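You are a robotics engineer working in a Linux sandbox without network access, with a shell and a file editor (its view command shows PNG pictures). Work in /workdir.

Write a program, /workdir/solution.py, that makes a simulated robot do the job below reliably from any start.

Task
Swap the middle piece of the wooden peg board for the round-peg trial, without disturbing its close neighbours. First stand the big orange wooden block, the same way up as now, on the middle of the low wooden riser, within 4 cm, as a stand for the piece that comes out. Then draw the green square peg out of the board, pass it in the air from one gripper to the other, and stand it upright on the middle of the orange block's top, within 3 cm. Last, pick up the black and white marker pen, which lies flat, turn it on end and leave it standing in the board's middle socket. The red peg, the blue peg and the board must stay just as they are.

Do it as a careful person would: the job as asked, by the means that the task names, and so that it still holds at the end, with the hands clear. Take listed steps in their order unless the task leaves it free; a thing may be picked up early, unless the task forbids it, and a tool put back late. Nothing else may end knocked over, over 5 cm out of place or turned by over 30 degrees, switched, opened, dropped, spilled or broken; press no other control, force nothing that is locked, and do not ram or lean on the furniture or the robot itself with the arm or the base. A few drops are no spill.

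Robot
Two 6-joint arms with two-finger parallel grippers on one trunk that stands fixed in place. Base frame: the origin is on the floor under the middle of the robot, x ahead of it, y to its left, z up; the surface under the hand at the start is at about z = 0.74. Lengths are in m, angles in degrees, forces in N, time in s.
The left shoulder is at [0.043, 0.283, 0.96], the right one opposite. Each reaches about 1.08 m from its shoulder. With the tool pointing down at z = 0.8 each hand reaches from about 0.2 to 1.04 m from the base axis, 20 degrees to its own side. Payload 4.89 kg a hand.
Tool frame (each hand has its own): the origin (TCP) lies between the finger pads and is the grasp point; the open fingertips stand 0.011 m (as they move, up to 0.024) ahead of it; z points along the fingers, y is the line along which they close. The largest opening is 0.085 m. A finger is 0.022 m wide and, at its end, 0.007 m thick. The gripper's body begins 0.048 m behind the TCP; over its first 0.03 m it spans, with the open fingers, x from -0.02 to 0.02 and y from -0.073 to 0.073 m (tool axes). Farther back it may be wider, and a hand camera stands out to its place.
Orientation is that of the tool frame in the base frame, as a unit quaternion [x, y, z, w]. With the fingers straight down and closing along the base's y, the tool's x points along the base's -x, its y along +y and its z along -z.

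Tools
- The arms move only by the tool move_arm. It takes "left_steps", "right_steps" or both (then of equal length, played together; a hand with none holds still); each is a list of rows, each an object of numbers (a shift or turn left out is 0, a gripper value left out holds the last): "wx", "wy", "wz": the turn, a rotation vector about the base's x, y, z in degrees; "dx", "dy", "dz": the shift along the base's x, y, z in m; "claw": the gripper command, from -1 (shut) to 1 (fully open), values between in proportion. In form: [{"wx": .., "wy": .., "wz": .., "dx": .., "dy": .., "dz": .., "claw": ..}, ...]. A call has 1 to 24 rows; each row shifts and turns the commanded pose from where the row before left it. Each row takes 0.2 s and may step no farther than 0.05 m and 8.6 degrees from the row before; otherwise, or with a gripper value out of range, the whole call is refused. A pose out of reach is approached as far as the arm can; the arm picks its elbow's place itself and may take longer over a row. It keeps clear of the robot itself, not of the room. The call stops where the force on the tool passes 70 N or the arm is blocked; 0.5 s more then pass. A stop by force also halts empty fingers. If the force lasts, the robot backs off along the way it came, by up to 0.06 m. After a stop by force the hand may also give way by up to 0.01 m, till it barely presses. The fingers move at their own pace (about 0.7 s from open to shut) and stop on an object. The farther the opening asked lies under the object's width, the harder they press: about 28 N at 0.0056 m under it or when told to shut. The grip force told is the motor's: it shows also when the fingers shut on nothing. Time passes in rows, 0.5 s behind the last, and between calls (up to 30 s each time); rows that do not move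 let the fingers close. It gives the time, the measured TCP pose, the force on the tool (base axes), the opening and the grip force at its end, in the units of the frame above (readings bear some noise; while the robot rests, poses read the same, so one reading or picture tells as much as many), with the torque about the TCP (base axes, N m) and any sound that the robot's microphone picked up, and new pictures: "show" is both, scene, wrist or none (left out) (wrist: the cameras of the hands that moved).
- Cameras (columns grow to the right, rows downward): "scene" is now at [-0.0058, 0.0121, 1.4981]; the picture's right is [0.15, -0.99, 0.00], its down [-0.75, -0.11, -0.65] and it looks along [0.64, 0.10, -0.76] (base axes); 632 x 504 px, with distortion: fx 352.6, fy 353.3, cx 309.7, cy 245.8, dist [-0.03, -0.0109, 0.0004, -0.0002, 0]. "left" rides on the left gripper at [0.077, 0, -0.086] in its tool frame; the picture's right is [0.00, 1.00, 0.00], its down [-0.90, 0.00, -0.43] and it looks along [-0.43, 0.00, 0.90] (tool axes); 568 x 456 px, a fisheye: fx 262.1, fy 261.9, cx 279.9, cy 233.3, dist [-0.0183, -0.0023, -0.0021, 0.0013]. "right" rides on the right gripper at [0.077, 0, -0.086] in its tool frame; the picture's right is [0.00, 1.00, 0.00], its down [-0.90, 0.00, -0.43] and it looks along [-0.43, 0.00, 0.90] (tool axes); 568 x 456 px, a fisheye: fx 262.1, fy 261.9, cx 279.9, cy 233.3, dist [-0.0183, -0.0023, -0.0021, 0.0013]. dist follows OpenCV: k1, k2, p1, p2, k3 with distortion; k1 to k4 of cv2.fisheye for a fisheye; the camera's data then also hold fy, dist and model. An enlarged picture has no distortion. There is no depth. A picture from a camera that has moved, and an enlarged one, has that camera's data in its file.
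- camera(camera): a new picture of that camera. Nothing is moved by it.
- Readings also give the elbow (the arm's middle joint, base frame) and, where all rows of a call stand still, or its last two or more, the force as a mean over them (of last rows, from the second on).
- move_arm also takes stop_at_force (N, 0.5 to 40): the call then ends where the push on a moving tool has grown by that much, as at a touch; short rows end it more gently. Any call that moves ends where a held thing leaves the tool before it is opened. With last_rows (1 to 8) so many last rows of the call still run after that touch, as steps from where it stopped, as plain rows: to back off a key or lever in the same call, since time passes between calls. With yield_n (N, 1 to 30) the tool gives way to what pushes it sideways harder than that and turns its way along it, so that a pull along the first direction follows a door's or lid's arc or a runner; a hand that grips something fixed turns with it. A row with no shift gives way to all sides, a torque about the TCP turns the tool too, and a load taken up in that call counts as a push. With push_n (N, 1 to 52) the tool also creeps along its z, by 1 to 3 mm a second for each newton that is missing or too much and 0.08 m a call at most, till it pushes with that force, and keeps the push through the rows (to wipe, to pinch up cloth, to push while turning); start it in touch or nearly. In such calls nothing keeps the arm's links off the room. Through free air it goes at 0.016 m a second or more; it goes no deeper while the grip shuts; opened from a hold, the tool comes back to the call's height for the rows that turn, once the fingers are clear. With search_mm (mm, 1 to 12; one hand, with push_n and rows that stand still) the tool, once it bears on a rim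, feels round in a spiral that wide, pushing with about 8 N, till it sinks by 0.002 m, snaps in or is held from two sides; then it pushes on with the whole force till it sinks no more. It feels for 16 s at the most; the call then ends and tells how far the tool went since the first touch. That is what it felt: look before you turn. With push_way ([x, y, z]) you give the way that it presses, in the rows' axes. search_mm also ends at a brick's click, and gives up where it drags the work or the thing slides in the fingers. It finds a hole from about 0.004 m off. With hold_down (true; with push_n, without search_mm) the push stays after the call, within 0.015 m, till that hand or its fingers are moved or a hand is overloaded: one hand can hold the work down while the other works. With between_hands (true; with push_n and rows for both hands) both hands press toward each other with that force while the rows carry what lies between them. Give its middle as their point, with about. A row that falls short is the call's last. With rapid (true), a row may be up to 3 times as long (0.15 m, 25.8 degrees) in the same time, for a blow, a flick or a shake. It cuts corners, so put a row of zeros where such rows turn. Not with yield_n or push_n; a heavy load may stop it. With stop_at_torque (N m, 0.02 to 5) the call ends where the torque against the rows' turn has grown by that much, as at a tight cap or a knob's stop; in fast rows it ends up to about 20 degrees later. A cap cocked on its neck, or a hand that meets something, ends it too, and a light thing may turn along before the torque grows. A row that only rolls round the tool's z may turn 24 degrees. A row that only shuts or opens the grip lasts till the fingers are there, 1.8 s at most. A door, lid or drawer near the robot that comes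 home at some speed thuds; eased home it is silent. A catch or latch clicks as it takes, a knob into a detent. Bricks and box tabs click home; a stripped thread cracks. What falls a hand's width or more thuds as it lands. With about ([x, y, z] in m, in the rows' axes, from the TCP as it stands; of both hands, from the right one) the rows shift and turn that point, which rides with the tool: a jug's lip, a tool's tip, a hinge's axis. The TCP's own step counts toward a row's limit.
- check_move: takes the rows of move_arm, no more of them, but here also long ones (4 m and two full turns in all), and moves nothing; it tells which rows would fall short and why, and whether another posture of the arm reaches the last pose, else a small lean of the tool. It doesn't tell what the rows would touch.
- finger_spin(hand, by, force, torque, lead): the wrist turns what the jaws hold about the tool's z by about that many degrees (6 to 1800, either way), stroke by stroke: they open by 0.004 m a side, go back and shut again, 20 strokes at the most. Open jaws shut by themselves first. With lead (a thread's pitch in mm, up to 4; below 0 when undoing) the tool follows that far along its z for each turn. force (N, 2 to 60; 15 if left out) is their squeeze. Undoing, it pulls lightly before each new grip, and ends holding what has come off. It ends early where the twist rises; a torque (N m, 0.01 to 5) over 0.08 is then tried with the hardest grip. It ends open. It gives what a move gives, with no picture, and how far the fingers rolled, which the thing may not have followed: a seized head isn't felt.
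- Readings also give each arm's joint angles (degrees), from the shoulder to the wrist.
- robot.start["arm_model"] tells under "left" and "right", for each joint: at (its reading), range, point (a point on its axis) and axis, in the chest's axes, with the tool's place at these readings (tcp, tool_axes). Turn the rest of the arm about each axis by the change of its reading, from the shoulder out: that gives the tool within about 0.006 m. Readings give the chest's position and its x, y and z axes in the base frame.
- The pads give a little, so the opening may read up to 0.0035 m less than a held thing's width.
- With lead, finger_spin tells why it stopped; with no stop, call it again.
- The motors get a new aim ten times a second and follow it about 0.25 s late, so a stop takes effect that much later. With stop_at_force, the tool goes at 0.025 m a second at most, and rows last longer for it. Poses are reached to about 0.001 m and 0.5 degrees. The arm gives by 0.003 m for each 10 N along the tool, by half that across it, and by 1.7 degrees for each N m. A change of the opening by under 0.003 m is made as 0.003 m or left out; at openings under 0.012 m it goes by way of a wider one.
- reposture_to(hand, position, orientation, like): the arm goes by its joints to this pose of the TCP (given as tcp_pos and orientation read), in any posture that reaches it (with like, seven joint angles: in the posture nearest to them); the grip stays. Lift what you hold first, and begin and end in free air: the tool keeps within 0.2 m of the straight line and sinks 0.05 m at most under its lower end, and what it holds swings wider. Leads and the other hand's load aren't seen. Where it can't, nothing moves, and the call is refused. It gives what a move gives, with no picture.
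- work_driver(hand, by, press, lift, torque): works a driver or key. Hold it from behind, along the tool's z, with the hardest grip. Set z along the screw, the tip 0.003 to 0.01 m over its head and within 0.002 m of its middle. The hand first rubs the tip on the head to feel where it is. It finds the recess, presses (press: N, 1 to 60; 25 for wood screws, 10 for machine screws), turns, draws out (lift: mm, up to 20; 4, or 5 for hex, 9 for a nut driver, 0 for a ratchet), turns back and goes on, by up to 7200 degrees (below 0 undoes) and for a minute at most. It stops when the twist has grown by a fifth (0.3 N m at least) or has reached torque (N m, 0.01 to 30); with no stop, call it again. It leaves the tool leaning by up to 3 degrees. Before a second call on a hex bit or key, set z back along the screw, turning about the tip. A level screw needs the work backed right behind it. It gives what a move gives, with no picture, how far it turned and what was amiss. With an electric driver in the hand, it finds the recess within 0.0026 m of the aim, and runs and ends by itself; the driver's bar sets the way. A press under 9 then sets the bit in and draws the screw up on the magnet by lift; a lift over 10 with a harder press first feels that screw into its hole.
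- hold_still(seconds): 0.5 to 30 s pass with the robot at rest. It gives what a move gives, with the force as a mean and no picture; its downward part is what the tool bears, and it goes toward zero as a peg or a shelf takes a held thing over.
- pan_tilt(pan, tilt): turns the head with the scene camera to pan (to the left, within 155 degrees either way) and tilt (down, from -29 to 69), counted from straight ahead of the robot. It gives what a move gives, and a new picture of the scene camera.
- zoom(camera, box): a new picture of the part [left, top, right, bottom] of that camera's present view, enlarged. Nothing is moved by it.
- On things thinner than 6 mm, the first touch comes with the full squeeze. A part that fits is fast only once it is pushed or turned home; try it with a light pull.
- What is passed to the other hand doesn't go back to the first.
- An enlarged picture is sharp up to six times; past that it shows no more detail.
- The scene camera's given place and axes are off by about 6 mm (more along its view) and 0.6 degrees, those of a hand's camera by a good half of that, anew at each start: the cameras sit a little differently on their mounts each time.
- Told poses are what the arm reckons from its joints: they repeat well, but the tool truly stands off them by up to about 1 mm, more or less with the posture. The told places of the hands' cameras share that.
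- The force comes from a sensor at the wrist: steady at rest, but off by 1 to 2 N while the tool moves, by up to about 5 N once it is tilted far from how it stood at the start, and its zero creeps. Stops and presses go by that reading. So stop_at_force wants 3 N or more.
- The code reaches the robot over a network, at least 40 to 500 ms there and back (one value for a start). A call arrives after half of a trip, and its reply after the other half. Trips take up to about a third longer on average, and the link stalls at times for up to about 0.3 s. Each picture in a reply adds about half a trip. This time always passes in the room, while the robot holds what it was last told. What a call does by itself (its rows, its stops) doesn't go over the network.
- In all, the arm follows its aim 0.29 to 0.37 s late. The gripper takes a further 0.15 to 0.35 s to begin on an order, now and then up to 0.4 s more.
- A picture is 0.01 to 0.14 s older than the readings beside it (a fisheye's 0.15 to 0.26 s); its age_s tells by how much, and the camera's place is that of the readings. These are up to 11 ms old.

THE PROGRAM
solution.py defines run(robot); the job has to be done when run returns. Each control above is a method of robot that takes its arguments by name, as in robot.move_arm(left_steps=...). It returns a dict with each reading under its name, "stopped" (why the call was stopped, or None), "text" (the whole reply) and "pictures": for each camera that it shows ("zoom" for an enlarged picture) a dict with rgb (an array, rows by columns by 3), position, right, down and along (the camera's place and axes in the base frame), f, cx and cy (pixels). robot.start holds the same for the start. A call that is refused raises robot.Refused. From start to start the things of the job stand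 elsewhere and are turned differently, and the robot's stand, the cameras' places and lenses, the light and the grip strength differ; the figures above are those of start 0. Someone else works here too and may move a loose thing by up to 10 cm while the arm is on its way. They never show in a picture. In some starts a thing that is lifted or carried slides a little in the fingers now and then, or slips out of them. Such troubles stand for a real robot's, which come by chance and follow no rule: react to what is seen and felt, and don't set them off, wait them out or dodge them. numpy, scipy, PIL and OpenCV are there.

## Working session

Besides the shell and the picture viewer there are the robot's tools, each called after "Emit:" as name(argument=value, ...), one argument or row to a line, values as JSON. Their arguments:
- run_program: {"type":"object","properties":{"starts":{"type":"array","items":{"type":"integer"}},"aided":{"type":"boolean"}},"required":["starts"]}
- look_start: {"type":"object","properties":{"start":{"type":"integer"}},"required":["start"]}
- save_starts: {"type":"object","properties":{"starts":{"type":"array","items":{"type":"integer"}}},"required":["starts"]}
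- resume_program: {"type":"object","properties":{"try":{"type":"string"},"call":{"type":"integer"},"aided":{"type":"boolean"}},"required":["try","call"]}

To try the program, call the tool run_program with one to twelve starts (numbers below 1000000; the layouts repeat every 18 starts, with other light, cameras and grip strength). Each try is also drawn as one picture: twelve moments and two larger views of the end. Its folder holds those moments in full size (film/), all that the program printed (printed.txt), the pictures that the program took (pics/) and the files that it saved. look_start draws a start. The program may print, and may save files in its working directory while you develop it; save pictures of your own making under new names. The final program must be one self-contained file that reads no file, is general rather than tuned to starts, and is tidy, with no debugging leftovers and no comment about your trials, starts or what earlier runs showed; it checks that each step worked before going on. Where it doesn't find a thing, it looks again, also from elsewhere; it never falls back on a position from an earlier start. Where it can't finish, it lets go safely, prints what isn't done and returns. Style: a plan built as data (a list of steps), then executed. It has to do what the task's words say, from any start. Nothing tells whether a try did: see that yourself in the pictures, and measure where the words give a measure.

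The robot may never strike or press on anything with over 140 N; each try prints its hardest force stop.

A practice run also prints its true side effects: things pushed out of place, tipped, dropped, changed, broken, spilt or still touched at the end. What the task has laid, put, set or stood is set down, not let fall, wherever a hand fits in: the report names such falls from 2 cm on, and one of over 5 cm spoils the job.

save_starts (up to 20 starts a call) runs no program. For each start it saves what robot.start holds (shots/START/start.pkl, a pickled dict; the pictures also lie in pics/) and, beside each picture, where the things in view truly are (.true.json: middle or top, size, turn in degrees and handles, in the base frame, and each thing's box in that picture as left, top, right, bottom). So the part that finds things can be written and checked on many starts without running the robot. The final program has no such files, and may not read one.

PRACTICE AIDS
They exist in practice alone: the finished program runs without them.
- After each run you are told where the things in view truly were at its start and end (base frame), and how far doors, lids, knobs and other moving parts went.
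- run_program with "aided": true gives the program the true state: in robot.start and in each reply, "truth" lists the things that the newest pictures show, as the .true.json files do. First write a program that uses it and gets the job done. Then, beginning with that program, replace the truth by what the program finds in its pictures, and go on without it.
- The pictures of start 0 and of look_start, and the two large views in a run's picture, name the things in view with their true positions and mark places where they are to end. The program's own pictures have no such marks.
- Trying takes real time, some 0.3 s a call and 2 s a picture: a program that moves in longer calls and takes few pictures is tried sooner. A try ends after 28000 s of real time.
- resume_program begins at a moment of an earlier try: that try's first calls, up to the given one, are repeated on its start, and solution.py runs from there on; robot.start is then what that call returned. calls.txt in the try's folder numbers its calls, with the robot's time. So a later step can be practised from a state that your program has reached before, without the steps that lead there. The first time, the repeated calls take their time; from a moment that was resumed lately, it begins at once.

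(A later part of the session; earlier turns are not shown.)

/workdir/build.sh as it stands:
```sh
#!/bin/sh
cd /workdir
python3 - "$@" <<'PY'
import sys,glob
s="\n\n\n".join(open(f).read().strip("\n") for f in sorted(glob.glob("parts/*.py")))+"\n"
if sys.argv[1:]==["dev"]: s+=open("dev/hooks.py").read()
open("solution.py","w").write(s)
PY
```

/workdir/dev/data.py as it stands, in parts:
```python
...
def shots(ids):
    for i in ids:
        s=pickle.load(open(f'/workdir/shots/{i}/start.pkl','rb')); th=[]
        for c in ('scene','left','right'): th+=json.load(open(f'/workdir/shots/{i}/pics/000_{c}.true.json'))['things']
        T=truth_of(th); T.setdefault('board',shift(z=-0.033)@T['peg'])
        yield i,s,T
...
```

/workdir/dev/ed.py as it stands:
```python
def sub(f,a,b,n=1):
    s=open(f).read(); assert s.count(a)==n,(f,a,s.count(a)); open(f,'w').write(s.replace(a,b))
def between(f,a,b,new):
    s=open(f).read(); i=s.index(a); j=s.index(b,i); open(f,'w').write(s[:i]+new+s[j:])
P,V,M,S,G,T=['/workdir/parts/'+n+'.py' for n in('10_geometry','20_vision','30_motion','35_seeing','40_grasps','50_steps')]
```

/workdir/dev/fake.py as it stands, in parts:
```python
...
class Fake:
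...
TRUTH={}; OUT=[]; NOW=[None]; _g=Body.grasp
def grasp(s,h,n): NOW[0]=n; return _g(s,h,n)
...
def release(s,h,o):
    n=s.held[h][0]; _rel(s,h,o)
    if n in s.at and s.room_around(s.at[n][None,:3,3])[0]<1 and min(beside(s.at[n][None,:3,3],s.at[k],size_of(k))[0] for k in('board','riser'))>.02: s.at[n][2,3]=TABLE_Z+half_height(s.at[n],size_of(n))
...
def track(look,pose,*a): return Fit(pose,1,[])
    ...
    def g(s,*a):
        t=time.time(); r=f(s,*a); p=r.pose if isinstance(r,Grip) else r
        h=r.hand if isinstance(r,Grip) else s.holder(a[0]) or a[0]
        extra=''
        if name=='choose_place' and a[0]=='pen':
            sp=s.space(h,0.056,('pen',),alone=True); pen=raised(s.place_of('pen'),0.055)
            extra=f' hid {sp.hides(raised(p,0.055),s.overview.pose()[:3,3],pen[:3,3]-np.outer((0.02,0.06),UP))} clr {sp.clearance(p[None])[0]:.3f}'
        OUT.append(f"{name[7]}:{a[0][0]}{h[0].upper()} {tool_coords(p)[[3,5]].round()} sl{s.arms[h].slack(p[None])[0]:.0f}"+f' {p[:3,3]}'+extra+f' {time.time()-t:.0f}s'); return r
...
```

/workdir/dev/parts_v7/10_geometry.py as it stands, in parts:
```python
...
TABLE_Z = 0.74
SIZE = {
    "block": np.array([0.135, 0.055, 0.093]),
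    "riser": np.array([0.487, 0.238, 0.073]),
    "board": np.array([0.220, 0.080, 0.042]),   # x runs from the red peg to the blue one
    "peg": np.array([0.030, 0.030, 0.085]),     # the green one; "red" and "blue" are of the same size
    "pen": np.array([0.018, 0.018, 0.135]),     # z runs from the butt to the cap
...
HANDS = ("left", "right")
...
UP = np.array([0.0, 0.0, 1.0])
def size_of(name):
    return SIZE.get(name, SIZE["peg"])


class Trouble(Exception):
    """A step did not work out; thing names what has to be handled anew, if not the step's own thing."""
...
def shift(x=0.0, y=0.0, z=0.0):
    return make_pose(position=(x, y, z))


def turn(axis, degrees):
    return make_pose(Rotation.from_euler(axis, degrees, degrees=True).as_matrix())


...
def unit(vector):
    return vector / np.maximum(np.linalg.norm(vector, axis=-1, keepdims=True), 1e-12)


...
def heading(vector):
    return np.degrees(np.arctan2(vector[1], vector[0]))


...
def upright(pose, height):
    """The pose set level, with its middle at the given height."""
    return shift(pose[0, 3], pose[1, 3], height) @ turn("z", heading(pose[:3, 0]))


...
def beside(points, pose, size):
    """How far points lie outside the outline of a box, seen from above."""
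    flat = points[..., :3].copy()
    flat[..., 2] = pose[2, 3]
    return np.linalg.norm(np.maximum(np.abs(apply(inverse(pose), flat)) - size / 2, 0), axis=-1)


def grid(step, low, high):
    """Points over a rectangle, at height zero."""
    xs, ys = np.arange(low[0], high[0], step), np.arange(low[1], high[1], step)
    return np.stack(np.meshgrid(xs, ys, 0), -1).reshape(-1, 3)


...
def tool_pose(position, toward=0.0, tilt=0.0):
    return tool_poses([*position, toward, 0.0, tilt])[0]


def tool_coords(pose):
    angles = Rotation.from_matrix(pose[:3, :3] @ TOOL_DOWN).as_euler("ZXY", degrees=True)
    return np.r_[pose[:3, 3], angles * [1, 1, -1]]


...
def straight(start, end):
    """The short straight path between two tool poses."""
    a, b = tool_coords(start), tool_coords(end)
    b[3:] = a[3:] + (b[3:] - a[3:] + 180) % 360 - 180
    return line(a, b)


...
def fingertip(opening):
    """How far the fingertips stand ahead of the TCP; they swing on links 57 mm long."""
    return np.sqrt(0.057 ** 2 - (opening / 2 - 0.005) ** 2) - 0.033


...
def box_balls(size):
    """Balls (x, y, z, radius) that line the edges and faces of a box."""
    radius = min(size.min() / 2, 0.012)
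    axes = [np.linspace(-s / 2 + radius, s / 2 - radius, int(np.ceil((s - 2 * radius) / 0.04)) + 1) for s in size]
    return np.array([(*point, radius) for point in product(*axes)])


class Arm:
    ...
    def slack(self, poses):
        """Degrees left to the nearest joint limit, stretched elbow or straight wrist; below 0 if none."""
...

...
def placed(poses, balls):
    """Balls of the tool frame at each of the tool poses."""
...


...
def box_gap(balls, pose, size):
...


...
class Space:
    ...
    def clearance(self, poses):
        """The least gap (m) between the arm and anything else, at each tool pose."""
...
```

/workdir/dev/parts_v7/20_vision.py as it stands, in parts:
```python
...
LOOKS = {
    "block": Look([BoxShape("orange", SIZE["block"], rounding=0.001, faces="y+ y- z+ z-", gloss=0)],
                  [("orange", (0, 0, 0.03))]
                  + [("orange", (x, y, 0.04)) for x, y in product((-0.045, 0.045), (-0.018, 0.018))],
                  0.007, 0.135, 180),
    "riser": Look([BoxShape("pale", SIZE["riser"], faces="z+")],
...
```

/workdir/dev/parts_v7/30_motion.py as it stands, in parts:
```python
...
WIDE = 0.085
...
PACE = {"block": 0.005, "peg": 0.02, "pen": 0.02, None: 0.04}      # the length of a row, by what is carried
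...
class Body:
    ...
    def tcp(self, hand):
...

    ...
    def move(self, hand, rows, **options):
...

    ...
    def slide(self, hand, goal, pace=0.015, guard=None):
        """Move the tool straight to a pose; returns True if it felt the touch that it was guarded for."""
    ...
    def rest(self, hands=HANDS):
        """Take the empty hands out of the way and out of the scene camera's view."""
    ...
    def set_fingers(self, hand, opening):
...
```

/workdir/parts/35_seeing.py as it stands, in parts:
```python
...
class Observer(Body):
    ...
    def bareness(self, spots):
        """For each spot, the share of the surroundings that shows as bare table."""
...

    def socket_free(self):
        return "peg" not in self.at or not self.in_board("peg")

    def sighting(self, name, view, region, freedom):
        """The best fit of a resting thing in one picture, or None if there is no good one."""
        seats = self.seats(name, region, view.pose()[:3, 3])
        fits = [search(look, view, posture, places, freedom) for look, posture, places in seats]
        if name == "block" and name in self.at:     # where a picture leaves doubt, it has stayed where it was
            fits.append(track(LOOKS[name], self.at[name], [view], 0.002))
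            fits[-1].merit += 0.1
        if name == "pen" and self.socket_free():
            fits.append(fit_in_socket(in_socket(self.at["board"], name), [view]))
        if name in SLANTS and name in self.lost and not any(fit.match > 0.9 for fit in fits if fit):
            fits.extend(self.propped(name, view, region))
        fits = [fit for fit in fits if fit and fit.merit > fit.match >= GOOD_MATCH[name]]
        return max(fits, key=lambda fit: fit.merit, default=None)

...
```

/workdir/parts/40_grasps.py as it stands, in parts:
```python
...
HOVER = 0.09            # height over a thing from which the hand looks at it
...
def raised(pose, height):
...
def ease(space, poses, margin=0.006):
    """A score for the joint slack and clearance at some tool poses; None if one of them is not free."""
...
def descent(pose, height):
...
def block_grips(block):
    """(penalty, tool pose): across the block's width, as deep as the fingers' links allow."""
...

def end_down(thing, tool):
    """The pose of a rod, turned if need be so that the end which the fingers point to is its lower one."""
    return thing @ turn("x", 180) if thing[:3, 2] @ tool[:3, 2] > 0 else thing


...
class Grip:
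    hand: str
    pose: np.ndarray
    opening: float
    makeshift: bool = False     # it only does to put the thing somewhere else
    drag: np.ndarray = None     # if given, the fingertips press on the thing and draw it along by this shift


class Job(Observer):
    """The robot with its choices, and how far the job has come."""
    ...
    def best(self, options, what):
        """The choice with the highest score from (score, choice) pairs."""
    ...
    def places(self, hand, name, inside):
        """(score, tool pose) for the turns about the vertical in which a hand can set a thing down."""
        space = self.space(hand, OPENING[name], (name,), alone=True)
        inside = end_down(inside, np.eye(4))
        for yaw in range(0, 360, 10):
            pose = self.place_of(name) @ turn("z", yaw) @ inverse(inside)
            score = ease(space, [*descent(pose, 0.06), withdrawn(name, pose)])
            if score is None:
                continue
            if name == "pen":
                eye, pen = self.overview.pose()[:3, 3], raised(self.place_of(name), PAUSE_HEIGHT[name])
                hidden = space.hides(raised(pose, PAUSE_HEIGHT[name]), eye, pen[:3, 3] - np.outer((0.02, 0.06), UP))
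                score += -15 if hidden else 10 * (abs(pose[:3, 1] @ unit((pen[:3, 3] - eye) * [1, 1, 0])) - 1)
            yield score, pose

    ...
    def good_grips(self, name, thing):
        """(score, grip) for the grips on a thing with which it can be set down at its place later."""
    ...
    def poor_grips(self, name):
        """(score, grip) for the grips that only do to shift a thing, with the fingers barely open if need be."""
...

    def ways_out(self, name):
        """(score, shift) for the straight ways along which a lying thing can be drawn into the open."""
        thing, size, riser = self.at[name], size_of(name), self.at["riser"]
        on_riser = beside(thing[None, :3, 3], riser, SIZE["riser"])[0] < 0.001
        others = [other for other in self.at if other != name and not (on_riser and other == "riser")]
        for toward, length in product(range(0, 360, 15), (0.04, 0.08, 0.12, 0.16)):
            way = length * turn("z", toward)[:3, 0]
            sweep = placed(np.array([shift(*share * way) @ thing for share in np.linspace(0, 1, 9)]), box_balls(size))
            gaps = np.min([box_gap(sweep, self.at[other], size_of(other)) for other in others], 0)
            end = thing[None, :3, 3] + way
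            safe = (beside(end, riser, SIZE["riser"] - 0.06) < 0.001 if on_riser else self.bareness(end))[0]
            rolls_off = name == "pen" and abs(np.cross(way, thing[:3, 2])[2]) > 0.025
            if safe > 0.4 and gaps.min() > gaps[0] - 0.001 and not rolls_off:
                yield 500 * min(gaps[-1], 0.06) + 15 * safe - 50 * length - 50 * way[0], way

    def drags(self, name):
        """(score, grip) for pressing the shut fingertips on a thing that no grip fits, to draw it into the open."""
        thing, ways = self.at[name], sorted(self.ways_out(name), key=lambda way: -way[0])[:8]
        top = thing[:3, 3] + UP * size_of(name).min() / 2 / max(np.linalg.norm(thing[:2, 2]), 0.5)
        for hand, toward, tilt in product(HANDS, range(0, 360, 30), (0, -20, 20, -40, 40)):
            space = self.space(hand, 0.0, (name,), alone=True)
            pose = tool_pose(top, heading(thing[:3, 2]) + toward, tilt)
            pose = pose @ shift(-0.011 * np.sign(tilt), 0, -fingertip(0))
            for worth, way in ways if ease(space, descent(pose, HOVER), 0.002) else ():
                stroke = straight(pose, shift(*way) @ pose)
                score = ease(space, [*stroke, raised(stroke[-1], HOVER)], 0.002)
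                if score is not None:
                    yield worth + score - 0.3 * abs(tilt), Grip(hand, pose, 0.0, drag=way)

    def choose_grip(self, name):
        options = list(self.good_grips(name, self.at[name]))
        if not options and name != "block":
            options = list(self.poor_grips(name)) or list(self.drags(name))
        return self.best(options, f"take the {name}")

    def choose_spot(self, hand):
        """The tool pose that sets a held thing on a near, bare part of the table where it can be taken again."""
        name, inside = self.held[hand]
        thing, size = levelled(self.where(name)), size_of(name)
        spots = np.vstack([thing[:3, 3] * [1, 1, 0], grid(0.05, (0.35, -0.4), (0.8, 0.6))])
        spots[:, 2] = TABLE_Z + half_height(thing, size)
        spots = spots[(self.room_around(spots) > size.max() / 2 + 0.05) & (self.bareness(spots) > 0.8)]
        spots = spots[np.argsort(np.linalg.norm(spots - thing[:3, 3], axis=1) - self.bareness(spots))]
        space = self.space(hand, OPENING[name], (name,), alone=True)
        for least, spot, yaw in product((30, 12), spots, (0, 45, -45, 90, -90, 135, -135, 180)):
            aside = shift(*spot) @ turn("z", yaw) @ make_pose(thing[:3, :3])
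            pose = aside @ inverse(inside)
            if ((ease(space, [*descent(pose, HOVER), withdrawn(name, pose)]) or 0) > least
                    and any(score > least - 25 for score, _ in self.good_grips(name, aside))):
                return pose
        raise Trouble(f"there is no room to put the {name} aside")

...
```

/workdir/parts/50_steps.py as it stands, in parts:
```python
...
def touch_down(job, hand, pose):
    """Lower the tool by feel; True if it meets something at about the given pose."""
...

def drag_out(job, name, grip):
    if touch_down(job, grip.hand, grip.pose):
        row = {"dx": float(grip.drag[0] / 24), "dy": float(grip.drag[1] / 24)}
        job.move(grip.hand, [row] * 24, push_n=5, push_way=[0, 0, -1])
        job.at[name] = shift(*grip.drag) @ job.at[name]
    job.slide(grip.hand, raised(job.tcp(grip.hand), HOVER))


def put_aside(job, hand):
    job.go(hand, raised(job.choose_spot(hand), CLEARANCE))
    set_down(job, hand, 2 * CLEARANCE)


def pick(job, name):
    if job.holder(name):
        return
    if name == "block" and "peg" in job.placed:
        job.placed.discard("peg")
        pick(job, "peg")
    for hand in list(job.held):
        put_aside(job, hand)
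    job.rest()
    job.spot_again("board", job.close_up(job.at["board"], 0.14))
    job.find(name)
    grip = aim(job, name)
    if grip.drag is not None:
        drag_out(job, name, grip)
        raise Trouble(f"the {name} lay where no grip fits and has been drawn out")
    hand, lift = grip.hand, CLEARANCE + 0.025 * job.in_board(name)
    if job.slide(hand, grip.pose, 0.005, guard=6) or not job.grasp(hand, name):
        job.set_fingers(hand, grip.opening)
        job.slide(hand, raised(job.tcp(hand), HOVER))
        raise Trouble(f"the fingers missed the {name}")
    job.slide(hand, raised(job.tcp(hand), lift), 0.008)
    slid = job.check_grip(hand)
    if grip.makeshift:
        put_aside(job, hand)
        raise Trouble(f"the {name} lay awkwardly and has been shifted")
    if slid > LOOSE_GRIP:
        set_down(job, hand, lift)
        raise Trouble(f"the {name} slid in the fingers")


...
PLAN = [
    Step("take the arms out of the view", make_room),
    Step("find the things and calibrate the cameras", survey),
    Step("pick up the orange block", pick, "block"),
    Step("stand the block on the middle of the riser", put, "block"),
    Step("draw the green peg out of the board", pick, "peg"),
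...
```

View /workdir/runs/020_start447/film.png

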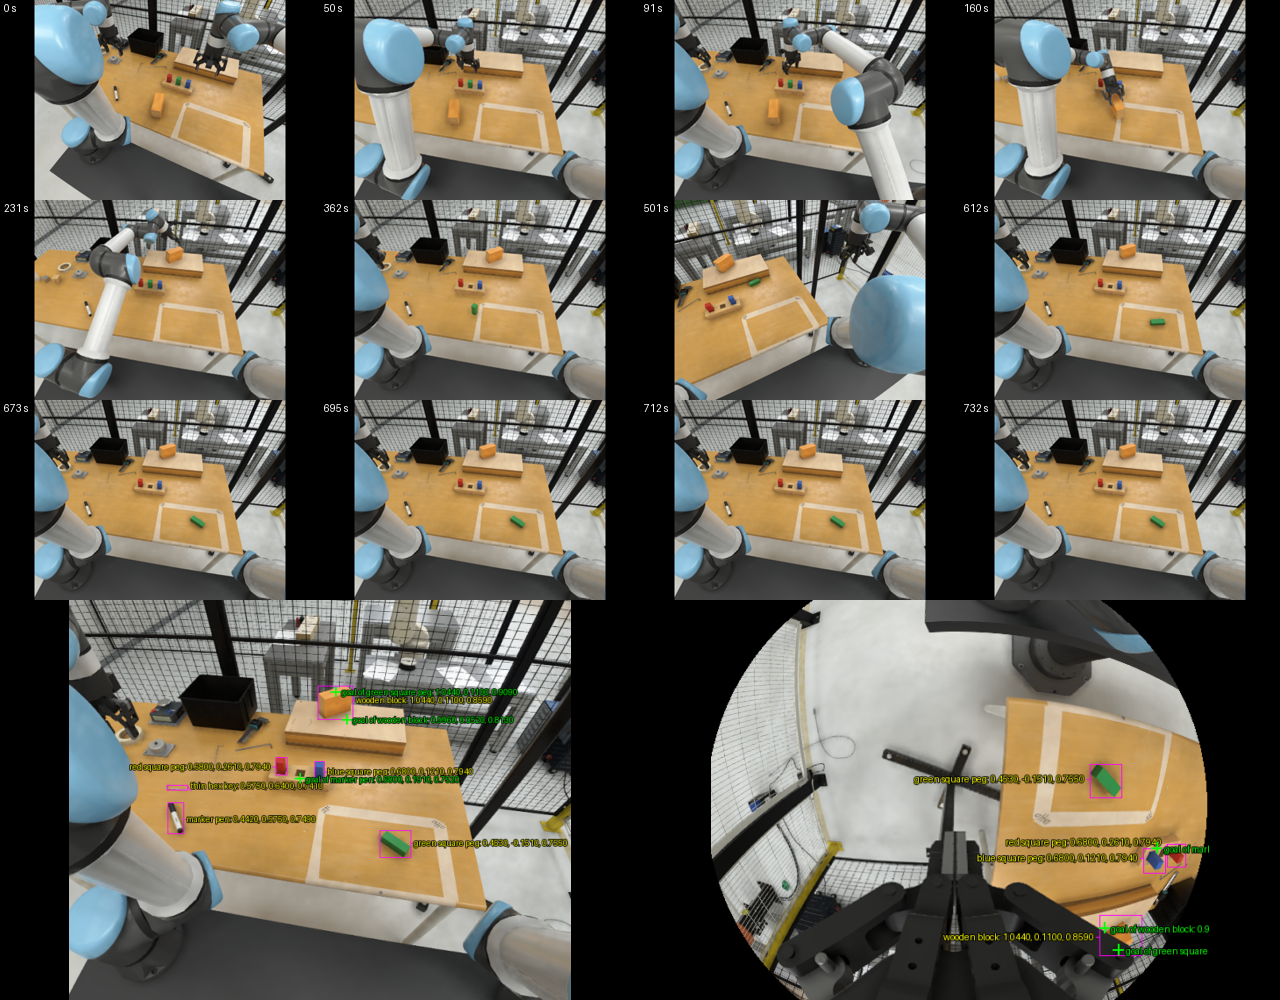

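```bash
cd /workdir && cat dev/fake.py | head -80; cat dev/data.py | head -40
```

```text
# a purely kinematic stand-in, to try the planner without the simulator
import glob,sys,time
for f in sorted(glob.glob('/workdir/parts/*.py')): exec(compile(open(f).read(),f,'exec'))
exec(open('/workdir/dev/data.py').read())
np.set_printoptions(suppress=True,precision=2,linewidth=250)
class Fake:
    class Refused(Exception): pass
    def __init__(s,start):
        s.start=start; s.r={k:v for k,v in s.start.items() if k.startswith(('left_','right_','clock'))}; s.n=0
    def rep(s,**k): s.n+=1; return {**s.r,'stopped':None,'text':'',**k}
    def move_arm(s,left_steps=None,right_steps=None,**k):
        for h,rows in(('left',left_steps),('right',right_steps)):
            if not rows: continue
            assert len(rows)<=24
            for r in rows:
                d=np.array([r.get(a,0) for a in('dx','dy','dz')]); w=np.array([r.get(a,0) for a in('wx','wy','wz')])
                assert np.linalg.norm(d)<=0.05 and np.linalg.norm(w)<=8.6,(d,w)
                s.r[h+'_tcp_pos']=list(np.array(s.r[h+'_tcp_pos'])+d)
                s.r[h+'_orientation']=list((Rotation.from_rotvec(w,degrees=True)*Rotation.from_quat(s.r[h+'_orientation'])).as_quat())
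                if 'claw' in r:
                    if r['claw']==-1: s.r[h+'_gripper_width']=size_of(NOW[0]).min()-.001
                    else: s.r[h+'_gripper_width']=(r['claw']+1)/2*0.085
                s.r['clock']+=0.2
                if k.get('stop_at_force')==TOUCH_N and -0.0015<d[2]<-0.0003 and np.hypot(d[0],d[1])<0.0003 and len(rows)>7 and r is rows[7]: return s.rep(stopped='touch')
        return s.rep()
    def hold_still(s,**k): return s.rep()
    def check_move(s,**k): return s.rep()
    def pan_tilt(s,**k): return s.rep(pictures={'scene':s.start['pictures']['scene']})
TRUTH={}; OUT=[]; NOW=[None]; _g=Body.grasp
def grasp(s,h,n): NOW[0]=n; return _g(s,h,n)
Body.grasp=grasp
_rel=Body.release
def release(s,h,o):
    n=s.held[h][0]; _rel(s,h,o)
    if n in s.at and s.room_around(s.at[n][None,:3,3])[0]<1 and min(beside(s.at[n][None,:3,3],s.at[k],size_of(k))[0] for k in('board','riser'))>.02: s.at[n][2,3]=TABLE_Z+half_height(s.at[n],size_of(n))
Body.release=release
def spot(self,name,views,region,freedom=None):
    if self.overview is None: self.scene()
    if name not in self.at or name in TRUTH.get('fresh',()): self.note(name,TRUTH[name])
    return True
Observer.spot=spot; Observer.view=lambda s,h:None; Observer.close_up=lambda s,*a:[None]; Observer.still_there=Observer.block_below=lambda *a:True; Observer.check_grip=lambda *a:0.0
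def track(look,pose,*a): return Fit(pose,1,[])
def calibrate(b,f): return b
def fit_in_socket(p,v): return Fit(p,1,[])
OFF=[-.15,-.15,-.2,-.05,-.2,-.1,-.2,-.1,-.05,-.25,-.15,-.3,-.05,-.2,0,-.1,-.25,0]; CUR=[0]
Observer.fence_off=lambda s:s.walls.append((shift(1.02,-.315+OFF[CUR[0]%18]-.56,1),np.array([1,1,2.])))
def wrap(name):
    f=getattr(Job,name)
    def g(s,*a):
        t=time.time(); r=f(s,*a); p=r.pose if isinstance(r,Grip) else r
        h=r.hand if isinstance(r,Grip) else s.holder(a[0]) or a[0]
        extra=''
        if name=='choose_place' and a[0]=='pen':
            sp=s.space(h,0.056,('pen',),alone=True); pen=raised(s.place_of('pen'),0.055)
            extra=f' hid {sp.hides(raised(p,0.055),s.overview.pose()[:3,3],pen[:3,3]-np.outer((0.02,0.06),UP))} clr {sp.clearance(p[None])[0]:.3f}'
        OUT.append(f"{name[7]}:{a[0][0]}{h[0].upper()} {tool_coords(p)[[3,5]].round()} sl{s.arms[h].slack(p[None])[0]:.0f}"+f' {p[:3,3]}'+extra+f' {time.time()-t:.0f}s'); return r
    setattr(Job,name,g)
for n in('choose_grip','choose_place','choose_meeting','choose_spot'): wrap(n)
if __name__=='__main__':
    for i,s,T in shots(map(int,sys.argv[1:])):
        CUR[0]=i; TRUTH.clear(); TRUTH.update(T); OUT.clear(); t=time.time(); f=Fake(s); print('==',i,end=' '); run(f); print('   ',' | '.join(OUT),'calls',f.n,'clock',round(f.r['clock']),'cpu',round(time.time()-t,1),flush=True)
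import pickle, json, glob, numpy as np
NAMES={"wooden block":"block","wooden riser":"riser","peg board":"board","red square peg":"red","green square peg":"peg","blue square peg":"blue","marker pen":"pen"}
def true_pose(t):
    n=NAMES[t["name"]]
    if "centre" not in t: return shift(t["top"][0],t["top"][1],t["top"][2]-0.0365)@turn("z",t["yaw"])
    if n=="pen": return shift(*t["centre"])@turn("z",t["yaw"])@turn("y",90-t["tilt"])
    return shift(*t["centre"])@turn("z",t["yaw"])
def truth_of(things):
    out={}
    for t in things or []:
        if t["name"] in NAMES and ("centre" in t or NAMES[t["name"]] not in out): out[NAMES[t["name"]]]=true_pose(t)
    return out
def shots(ids):
    for i in ids:
        s=pickle.load(open(f'/workdir/shots/{i}/start.pkl','rb')); th=[]
        for c in ('scene','left','right'): th+=json.load(open(f'/workdir/shots/{i}/pics/000_{c}.true.json'))['things']
        T=truth_of(th); T.setdefault('board',shift(z=-0.033)@T['peg'])
        yield i,s,T
def logs(pattern):
    for f in sorted(glob.glob(f'/workdir/runs/{pattern}/log.pkl')):
        L=pickle.load(open(f,'rb')); T={}
        for e in L:
            T.update(truth_of(e['truth'])); e['T']=dict(T)
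        yield f.split('/')[-2],L
```

```bash
cd /workdir && cat > /tmp/e.py <<'EOF'
exec(open('dev/ed.py').read())
sub(G,'''def end_down(thing, tool):''','''def dragging_grips(name, pose):
    """The ways to draw a thing along: the block by an upper corner, a lying rod under the shut fingertips."""
    if name == "block":
        corner = SIZE["block"] * [0.5, 0, 0.5] - [0.015, 0, 0.015]
        return [(0.1 * tilt, pose @ turn("z", back) @ tool_pose(corner, 0, -tilt))
                for back, tilt in product((0, 180), (30, 45, 55, 65, 75))]
    top = pose[:3, 3] + UP * size_of(name).min() / 2 / max(np.linalg.norm(pose[:2, 2]), 0.5)
    return [(0.3 * abs(tilt), tool_pose(top, toward, tilt) @ shift(-0.011 * np.sign(tilt), 0, -fingertip(0)))
            for toward, tilt in product(heading(pose[:3, 2]) + np.arange(0, 360, 30), (0, -20, 20, -40, 40))]


def end_down(thing, tool):''')
between(G,'    def ways_out(self, name):','    def choose_spot(','''    def ways_out(self, name):
        """(score, shift) for the straight ways along which a thing can be drawn nearer and into the open."""
        thing, size, on_riser = self.at[name], size_of(name), self.on_riser(name)
        others = [other for other in self.at if other != name and not (on_riser and other == "riser")]
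        for toward, length in product(range(0, 360, 15), (0.04, 0.08, 0.12, 0.16)):
            way = length * turn("z", toward)[:3, 0]
            sweep = placed(np.array([shift(*share * way) @ thing for share in np.linspace(0, 1, 9)]), box_balls(size))
            gaps = np.min([box_gap(sweep, self.at[other], size_of(other)) for other in others], 0)
            end = thing[None, :3, 3] + way
            safe = beside(end, self.at["riser"], SIZE["riser"] - size.max()) < 1e-3 if on_riser else self.bareness(end)
            rolls_off = name == "pen" and abs(np.cross(way, thing[:3, 2])[2]) > 0.025
            if safe[0] > 0.4 and gaps.min() > min(gaps[0] - 0.001, 0.04) and not rolls_off:
                yield 500 * min(gaps[-1], 0.06) + 15 * safe[0] - 30 * length - 50 * way[0], way

    def drags(self, name):
        """(score, grip) for drawing a thing that no grip can lift to where one can."""
        ways = sorted(self.ways_out(name), key=lambda way: -way[0])[:8]
        opening = WIDE if name == "block" else 0.0
        for hand, (penalty, pose) in product(HANDS, dragging_grips(name, self.at[name])):
            space = self.space(hand, opening, (name,), alone=True)
            for worth, way in ways if ease(space, descent(pose, HOVER), 0.002) else ():
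                stroke = straight(pose, shift(*way) @ pose)
                score = ease(space, [*stroke, raised(stroke[-1], HOVER)], 0.002)
                if score is not None:
                    yield worth + score - penalty, Grip(hand, pose, opening, drag=way)

    def choose_grip(self, name):
        options = list(self.good_grips(name, self.at[name]))
        if not options and name != "block":
            options = list(self.poor_grips(name))
        return self.best(options or list(self.drags(name)), f"take the {name}")

''')
sub(G,'''# if given, the fingertips press on the thing and draw it along by this shift''','''# if given, the thing is not lifted but drawn along by this shift''')
sub(S,'''    def socket_free(self):''','''    def on_riser(self, name):
        return beside(self.at[name][None, :3, 3], self.at["riser"], SIZE["riser"])[0] < 1e-3

    def socket_free(self):''')
sub(S,'''            fits.append(track(LOOKS[name], self.at[name], [view], 0.002))
''','''            height = TABLE_Z + SIZE["riser"][2] * self.on_riser(name) + SIZE[name][2] / 2
            fits.append(track(LOOKS[name], upright(self.at[name], height), [view], 0.002))
''')
between(T,'def drag_out(job, name, grip):','def put_aside(','''def close_on(job, name, grip):
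    """Come down on a thing and shut the fingers on it."""
    if job.slide(grip.hand, grip.pose, 0.005, guard=6) or not job.grasp(grip.hand, name):
        job.set_fingers(grip.hand, grip.opening)
        job.slide(grip.hand, raised(job.tcp(grip.hand), HOVER))
        raise Trouble(f"the fingers missed the {name}")


def drag_out(job, name, grip):
    """Draw a thing along on its support: the block between the fingers, a rod under their tips."""
    hand = grip.hand
    if name == "block":
        close_on(job, name, grip)
        job.slide(hand, shift(*grip.drag) @ job.tcp(hand), PACE[name], guard=10)
        job.release(hand, grip.opening)
    elif touch_down(job, hand, grip.pose):
        row = {"dx": float(grip.drag[0] / 24), "dy": float(grip.drag[1] / 24)}
        job.move(hand, [row] * 24, push_n=5, push_way=[0, 0, -1])
        job.at[name] = shift(*grip.drag) @ job.at[name]
    job.slide(hand, raised(job.tcp(hand), HOVER))


''')
between(T,'''    if job.slide(hand, grip.pose, 0.005, guard=6) or not job.grasp(hand, name):''','''    job.slide(hand, raised(job.tcp(hand), lift), 0.008)''','''    close_on(job, name, grip)
''')
sub(T,'''the {name} lay where no grip fits and has been drawn out''','''the {name} could not be lifted where it was and has been drawn nearer''')
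EOF
python3 /tmp/e.py; awk 'length>120{print FILENAME": "FNR": "length}' parts/*.py
cat > dev/t_far.py <<'EOF'
# planner test: the placed block is moved on the riser
import sys; ids=list(map(int,sys.argv[1:])); sys.argv=sys.argv[:1]
exec(open('/workdir/dev/fake.py').read())
import copy
for i,s,T in shots(ids):
    CUR[0]=i; TRUTH.clear(); TRUTH.update(T); f=Fake(s); job=Job(f)
    for st in PLAN[:4]: st.action(job,st.thing)
    job.rest(); B=job.at['block'].copy(); res=''
    for d in (.06,.1):
        for a in range(0,360,45):
            job.at['block']=shift(d*np.cos(np.radians(a)),d*np.sin(np.radians(a)))@B
            try: g=job.choose_grip('block'); res+='.' if g.drag is None else 'd'
            except Trouble: res+='X'; continue
            if g.drag is not None:
                job.at['block']=shift(*g.drag)@job.at['block']
                if not list(job.good_grips('block',job.at['block'])): res=res[:-1]+'D'
        res+=' '
    print(i,B[:2,3],round(heading(B[:3,0])),res,flush=True)
EOF
(python3 dev/t_far.py 0 1 2 3 4 5 6 7 8 > /tmp/a.txt 2>&1 & python3 dev/t_far.py 9 10 11 12 13 14 15 16 17 > /tmp/b.txt 2>&1; wait); cat /tmp/a.txt /tmp/b.txt
```

```text
0 [ 0.82 -0.19] -70 ........ ........ 
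1 [ 0.92 -0.19] 70 ........ X......X 
2 [ 0.91 -0.24] 120 ........ XX...... 
3 [0.9  0.05] -60 ........ ........ 
4 [ 0.9  -0.16] 130 ........ X....... 
5 [ 0.81 -0.14] 30 ........ ........ 
6 [ 0.95 -0.17] -140 ........ ........ 
7 [1.   0.04] 130 XX.....X XX....XX 
8 [1.  0.1] 140 X....... X......X 
9 [ 0.87 -0.29] -120 ........ ........ 
10 [ 0.95 -0.25] -30 ........ ........ 
11 [ 0.9  -0.22] -70 XX...... XX...... 
12 [0.95 0.08] 130 ........ X......X 
13 [ 1.  -0.1] -140 X....... XX...... 
14 [0.95 0.01] 130 ........ X......X 
15 [1.   0.05] 130 X......X XX....XX 
16 [ 0.95 -0.14] -140 ........ ........ 
17 [1.   0.06] 130 X......X XX....XX 
```

```bash
cd /workdir && cat > /tmp/d.py <<'EOF'
import sys; sys.argv=sys.argv[:1]
exec(open('/workdir/dev/fake.py').read())
for i,s,T in shots([11,15]):
    CUR[0]=i; TRUTH.clear(); TRUTH.update(T); f=Fake(s); job=Job(f)
    for st in PLAN[:4]: st.action(job,st.thing)
    job.rest(); job.at['block']=shift(.06,0)@job.at['block']
    print([(round(w),v) for w,v in sorted(job.ways_out('block'),key=lambda w:-w[0])[:8]])
    for hand in HANDS:
        sp=job.space(hand,WIDE,('block',),alone=True)
        for pen,p in dragging_grips('block',job.at['block']):
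            D=np.array(descent(p,HOVER)); print(hand,pen,tool_coords(p),sp.arm.slack(D),sp.clearance(D)*1000)
EOF
python3 /tmp/d.py
```

```text
[]
left 3.0 [  0.97  -0.27   0.89 -70.     0.   -30.  ] [-10. -10. -10. -10.] [64.09 64.09 64.09 64.09]
left 4.5 [  0.97  -0.27   0.89 -70.     0.   -45.  ] [-10. -10. -10. -10.] [43.85 41.73 39.64 37.6 ]
left 5.5 [  0.97  -0.27   0.89 -70.     0.   -55.  ] [-10. -10. -10. -10.] [26.02 23.85 21.72 19.63]
left 6.5 [  0.97  -0.27   0.89 -70.     0.   -65.  ] [-10. -10. -10. -10.] [8.91 6.76 4.68 2.65]
left 7.5 [  0.97  -0.27   0.89 -70.     0.   -75.  ] [-10. -10. -10. -10.] [ -6.08  -7.98  -9.79 -11.51]
left 3.0 [  0.94  -0.17   0.89 110.     0.   -30.  ] [-10. -10. -10. -10.] [ 65.37  95.37 125.37 125.58]
left 4.5 [  0.94  -0.17   0.89 110.     0.   -45.  ] [-10. -10. -10. -10.] [ 64.86  94.86 124.86 135.45]
left 5.5 [  0.94  -0.17   0.89 110.     0.   -55.  ] [-10. -10. -10. -10.] [ 64.87  94.87 124.87 140.88]
left 6.5 [  0.94  -0.17   0.89 110.     0.   -65.  ] [-10. -10. -10. -10.] [ 23.77  52.21  81.26 110.63]
left 7.5 [  0.94  -0.17   0.89 110.     0.   -75.  ] [-10. -10. -10. -10.] [-17.69   4.89  31.47  59.58]
right 3.0 [  0.97  -0.27   0.89 -70.     0.   -30.  ] [-10. -10. -10. -10.] [ 65.37  95.37 109.41 109.41]
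right 4.5 [  0.97  -0.27   0.89 -70.     0.   -45.  ] [-10. -10. -10. -10.] [64.86 66.52 66.52 66.52]
right 5.5 [  0.97  -0.27   0.89 -70.     0.   -55.  ] [-10. -10. -10. -10.] [42.19 42.19 42.19 42.19]
right 6.5 [  0.97  -0.27   0.89 -70.     0.   -65.  ] [-10. -10. -10. -10.] [21.55 21.55 21.55 21.55]
right 7.5 [  0.97  -0.27   0.89 -70.     0.   -75.  ] [-10. -10. -10. -10.] [4.71 4.71 4.71 4.71]
right 3.0 [  0.94  -0.17   0.89 110.     0.   -30.  ] [ -0.03 -10.   -10.   -10.  ] [65.37 66.58 66.58 66.58]
right 4.5 [  0.94  -0.17   0.89 110.     0.   -45.  ] [  1.43 -10.   -10.   -10.  ] [46.86 46.86 46.86 46.86]
right 5.5 [  0.94  -0.17   0.89 110.     0.   -55.  ] [  0.82  -5.92 -10.   -10.  ] [37.93 37.93 37.93 37.93]
right 6.5 [  0.94  -0.17   0.89 110.     0.   -65.  ] [ -1.34  -6.49 -10.   -10.  ] [23.14 23.14 23.14 23.14]
right 7.5 [  0.94  -0.17   0.89 110.     0.   -75.  ] [-10. -10. -10. -10.] [9.48 9.48 9.48 9.48]
[]
left 3.0 [  1.02   0.09   0.89 130.     0.   -30.  ] [-10. -10. -10. -10.] [ 65.37  95.37 123.82 123.82]
left 4.5 [  1.02   0.09   0.89 130.     0.   -45.  ] [22.87 21.72 19.91 17.33] [ 64.86  94.86 124.86 133.16]
left 5.5 [  1.02   0.09   0.89 130.     0.   -55.  ] [26.71 26.71 26.71 26.41] [ 64.87  94.87 124.87 138.34]
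left 6.5 [  1.02   0.09   0.89 130.     0.   -65.  ] [20.3 20.3 20.3 20.3] [ 36.29  61.2   87.92 115.65]
left 7.5 [  1.02   0.09   0.89 130.     0.   -75.  ] [11.56 11.56 11.56 11.56] [-9.63  9.96 34.71 61.7 ]
left 3.0 [  1.09   0.01   0.89 -50.     0.   -30.  ] [-10. -10. -10. -10.] [65.37 67.31 65.34 63.38]
left 4.5 [  1.09   0.01   0.89 -50.     0.   -45.  ] [-10. -10. -10. -10.] [43.27 41.1  38.96 36.86]
left 5.5 [  1.09   0.01   0.89 -50.     0.   -55.  ] [-10. -10. -10. -10.] [26.32 24.12 21.95 19.82]
left 6.5 [  1.09   0.01   0.89 -50.     0.   -65.  ] [-10. -10. -10. -10.] [10.54  8.41  6.34  4.31]
left 7.5 [  1.09   0.01   0.89 -50.     0.   -75.  ] [-10. -10. -10. -10.] [-2.46 -4.27 -6.   -7.65]
right 3.0 [  1.02   0.09   0.89 130.     0.   -30.  ] [-10. -10. -10. -10.] [65.37 67.39 67.39 67.39]
right 4.5 [  1.02   0.09   0.89 130.     0.   -45.  ] [-10. -10. -10. -10.] [49.61 49.61 49.61 49.61]
right 5.5 [  1.02   0.09   0.89 130.     0.   -55.  ] [-10. -10. -10. -10.] [32.16 32.16 32.16 32.16]
right 6.5 [  1.02   0.09   0.89 130.     0.   -65.  ] [-10. -10. -10. -10.] [12.81 12.81 12.81 12.81]
right 7.5 [  1.02   0.09   0.89 130.     0.   -75.  ] [-10. -10. -10. -10.] [-0.14 -0.14 -0.14 -0.14]
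right 3.0 [  1.09   0.01   0.89 -50.     0.   -30.  ] [-10. -10. -10. -10.] [56.94 57.29 57.72 58.24]
right 4.5 [  1.09   0.01   0.89 -50.     0.   -45.  ] [-10. -10. -10. -10.] [41.36 41.74 42.21 42.79]
right 5.5 [  1.09   0.01   0.89 -50.     0.   -55.  ] [-10. -10. -10. -10.] [33.15 33.51 33.97 34.54]
right 6.5 [  1.09   0.01   0.89 -50.     0.   -65.  ] [-10. -10. -10. -10.] [26.84 27.16 27.58 28.1 ]
right 7.5 [  1.09   0.01   0.89 -50.     0.   -75.  ] [-10. -10. -10. -10.] [22.52 22.78 23.12 23.56]
```

```bash
cd /workdir && cat > /tmp/e.py <<'EOF'
exec(open('dev/ed.py').read())
sub(G,'''            safe = beside(end, self.at["riser"], SIZE["riser"] - size.max()) < 1e-3 if on_riser else self.bareness(end)
''','''            safe = beside(end, self.at["riser"], SIZE["riser"]*[0.75, 0.5, 1]) < 1e-3 if on_riser else self.bareness(end)
'''.replace('SIZE["riser"]*[0.75, 0.5, 1]','inner'))
sub(G,'''        others = [other for other in self.at if other != name and not (on_riser and other == "riser")]
''','''        others = [other for other in self.at if other != name and not (on_riser and other == "riser")]
        inner = SIZE["riser"] - size.max() * (1 - UP)
''')
sub(G,'''            if name == "pen":
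                eye, pen''','''            if name == "block":     # end on to the arm, it stays in reach if somebody moves it
                score += 12 * abs(pose[:2, 1] @ unit(pose[:2, 3] - self.arms[hand].base[:2])[::-1] * [1, -1])
            if name == "pen":
                eye, pen'''.replace('''abs(pose[:2, 1] @ unit(pose[:2, 3] - self.arms[hand].base[:2])[::-1] * [1, -1])''','''abs(pose[:3, 1] @ unit(pose[:3, 3] - self.arms[hand].base))''').replace('score += 12','score -= 12'))
EOF
python3 /tmp/e.py; awk 'length>120{print FILENAME": "FNR": "length}' parts/*.py
(python3 dev/t_far.py 0 1 2 3 4 5 6 7 8 > /tmp/a.txt 2>&1 & python3 dev/t_far.py 9 10 11 12 13 14 15 16 17 > /tmp/b.txt 2>&1; wait); cat /tmp/a.txt /tmp/b.txt
```

```text
0 [ 0.82 -0.19] 20 ........ ........ 
1 [ 0.91 -0.19] 40 ........ ........ 
2 [ 0.91 -0.24] 10 ........ ........ 
3 [0.9  0.05] -50 ........ ........ 
4 [ 0.9  -0.16] -140 ........ ........ 
5 [ 0.81 -0.14] 20 ........ ........ 
6 [ 0.95 -0.17] 40 ........ ........ 
7 [1.   0.04] 130 dd.....d dd....dd 
8 [1.  0.1] 140 d....... d......d 
9 [ 0.87 -0.29] 10 ........ ........ 
10 [ 0.95 -0.25] 30 ......X. .....XXX 
11 [ 0.9  -0.22] -170 ........ ........ 
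12 [0.95 0.08] 130 ........ d......d 
13 [ 1.  -0.1] -140 d....... dd...... 
14 [0.95 0.01] 130 ........ d......d 
15 [1.   0.05] 130 d......d dd....dd 
16 [ 0.95 -0.14] -140 ........ ........ 
17 [1.   0.06] 130 d......d dd....dd 
```

```bash
cd /workdir && cat > /tmp/d.py <<'EOF'
import sys; sys.argv=sys.argv[:1]
exec(open('/workdir/dev/fake.py').read())
for i,s,T in shots([10]):
    CUR[0]=i; TRUTH.clear(); TRUTH.update(T); f=Fake(s); job=Job(f)
    for st in PLAN[:4]: st.action(job,st.thing)
    print(OUT, job.walls[0][0][1,3]+.5)
    job.rest(); job.at['block']=shift(0,-.06)@job.at['block']
    for hand in ('right',):
        sp=job.space(hand,WIDE,('block',),alone=True)
        for pen,p in list(block_grips(job.at['block']))+dragging_grips('block',job.at['block']):
            D=np.array(descent(p,HOVER))
            if sp.arm.slack(D).min()>-5: print(hand,pen,tool_coords(p),sp.arm.slack(D),sp.clearance(D)*1000)
EOF
python3 /tmp/d.py
```

```text
['g:bR [ 93. -18.] sl31 [ 0.38 -0.2   0.81] 1s', 'p:bR [-150.  -18.] sl24 [ 0.95 -0.25  0.89] 0s'] -0.5249999999999999
right 13.399999999999999 [ 0.95 -0.31  0.89 30.    0.   18.  ] [43.59 41.69 39.33 36.45] [-5.21 -5.21 -5.21 -5.21]
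right 16.4 [ 0.95 -0.31  0.89 30.    0.   28.  ] [53.54 52.12 50.34 48.16] [-22.12 -22.12 -22.12 -22.12]
right 18.799999999999997 [ 0.95 -0.31  0.9  30.    0.   36.  ] [57.32 57.32 57.14 55.36] [-34.76 -34.76 -34.76 -34.76]
right 21.2 [ 0.95 -0.31  0.9  30.    0.   44.  ] [52.59 52.59 52.59 52.59] [-46.48 -46.48 -46.48 -46.48]
right 5.3999999999999995 [   0.95   -0.31    0.89 -150.      0.    -18.  ] [27.74 27.74 27.74 27.74] [-5.21 -5.21 -5.21 -5.21]
right 8.4 [   0.95   -0.31    0.89 -150.      0.    -28.  ] [27.35 27.35 27.35 27.35] [-22.12 -22.12 -22.12 -22.12]
right 10.799999999999999 [   0.95   -0.31    0.9  -150.      0.    -36.  ] [26.3 26.3 26.3 26.3] [-34.76 -34.76 -34.76 -34.76]
right 13.2 [   0.95   -0.31    0.9  -150.      0.    -44.  ] [24.47 24.47 24.47 24.47] [-46.48 -46.48 -46.48 -46.48]
right 3.0 [   0.9    -0.33    0.89 -150.      0.    -30.  ] [29.48 29.48 29.48 29.48] [-47.05 -47.05 -47.05 -47.05]
right 4.5 [   0.9    -0.33    0.89 -150.      0.    -45.  ] [26.6 26.6 26.6 26.6] [-66. -66. -66. -66.]
right 5.5 [   0.9    -0.33    0.89 -150.      0.    -55.  ] [22.79 22.79 22.79 22.79] [-66. -66. -66. -66.]
right 6.5 [   0.9    -0.33    0.89 -150.      0.    -65.  ] [17.1 17.1 17.1 17.1] [-66. -66. -66. -66.]
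right 7.5 [   0.9    -0.33    0.89 -150.      0.    -75.  ] [9.4 9.4 9.4 9.4] [-66. -66. -66. -66.]
```

```bash
cd /workdir && cat > /tmp/e.py <<'EOF'
exec(open('dev/ed.py').read())
between(G,'''            if name == "block":     # end on''','''            if name == "pen":
                eye, pen''','''            if name == "block":     # it had best stay in reach if somebody moves it
                moved = np.array([shift(*way) @ pose for way in grid(0.04, (0, -0.08), (0.081, 0.081))])
                score += 12 * (np.mean((space.arm.slack(moved) > 0) & (space.clearance(moved) > 0.006)) - 1)
''')
EOF
python3 /tmp/e.py; awk 'length>120{print FILENAME": "FNR": "length}' parts/*.py
(python3 dev/t_far.py 0 1 2 3 4 5 6 7 8 > /tmp/a.txt 2>&1 & python3 dev/t_far.py 9 10 11 12 13 14 15 16 17 > /tmp/b.txt 2>&1; wait); cat /tmp/a.txt /tmp/b.txt
```

```text
0 [ 0.82 -0.19] -70 ........ ........ 
1 [ 0.91 -0.19] 40 ........ ........ 
2 [ 0.91 -0.24] -130 ........ ........ 
3 [0.9  0.05] -50 ........ ........ 
4 [ 0.9  -0.16] -140 ........ ........ 
5 [ 0.81 -0.14] 30 ........ ........ 
6 [ 0.95 -0.17] -140 ........ ........ 
7 [1.   0.04] 130 dd.....d dd....dd 
8 [1.  0.1] 130 d......d dd.....d 
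9 [ 0.87 -0.29] -120 ........ ........ 
10 [ 0.95 -0.25] -30 ........ ........ 
11 [ 0.9  -0.22] -30 ........ ........ 
12 [0.95 0.08] 130 ........ d......d 
13 [ 1.  -0.1] -130 dd...... dd.....d 
14 [0.95 0.01] 130 ........ d......d 
15 [1.   0.05] 130 d......d dd....dd 
16 [ 0.95 -0.14] -140 ........ ........ 
17 [1.   0.06] 130 d......d dd....dd 
```

```bash
cd /workdir && python3 dev/mkresume.py 017_start447 478.4 447 block left 'job.lost["peg"]=job.tcp("left")@job.held.pop("left")[1]; job.rest(); job.table=job.scene()' >/dev/null
```

```text
(no output)
```

Emit:
resume_program(
  try="017_start447",
  call=248,
  aided=true,
)

```text
start 447: the program ran to its end; ended at 981 s after 243 calls; force stops 0; side effects: none; picture: runs/021_start447/film.png
truly, at the start (base frame, m): wooden block middle [0.439, 0.244, 0.786], turned 13.0 degrees; wooden riser top [0.996, 0.052, 0.813], turned -90.0 degrees; green square peg middle [0.68, 0.191, 0.794], turned -90.0 degrees; marker pen middle [0.442, 0.575, 0.749], turned 42.0 degrees; middle peg socket top [0.68, 0.191, 0.752], turned -90.0 degrees; red square peg middle [0.68, 0.261, 0.794], turned -90.0 degrees; blue square peg middle [0.68, 0.121, 0.794], turned -90.0 degrees; peg board middle [0.68, 0.191, 0.761], turned -90.0 degrees; thin hex key middle [0.575, 0.64, 0.741], turned 97.0 degrees; dark hex key middle [0.766, 0.553, 0.741], turned 15.0 degrees
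truly, at the end (base frame, m): wooden block middle [0.998, 0.052, 0.859], turned 139.0 degrees; wooden riser top [0.996, 0.052, 0.813], turned -90.0 degrees; green square peg middle [1.0, 0.052, 0.948], turned 149.0 degrees; marker pen middle [0.678, 0.191, 0.819], turned -86.0 degrees; middle peg socket top [0.68, 0.191, 0.752], turned -90.0 degrees; red square peg middle [0.68, 0.261, 0.794], turned -90.0 degrees; blue square peg middle [0.68, 0.121, 0.794], turned -90.0 degrees; thin hex key middle [0.575, 0.64, 0.741], turned 97.0 degrees
```

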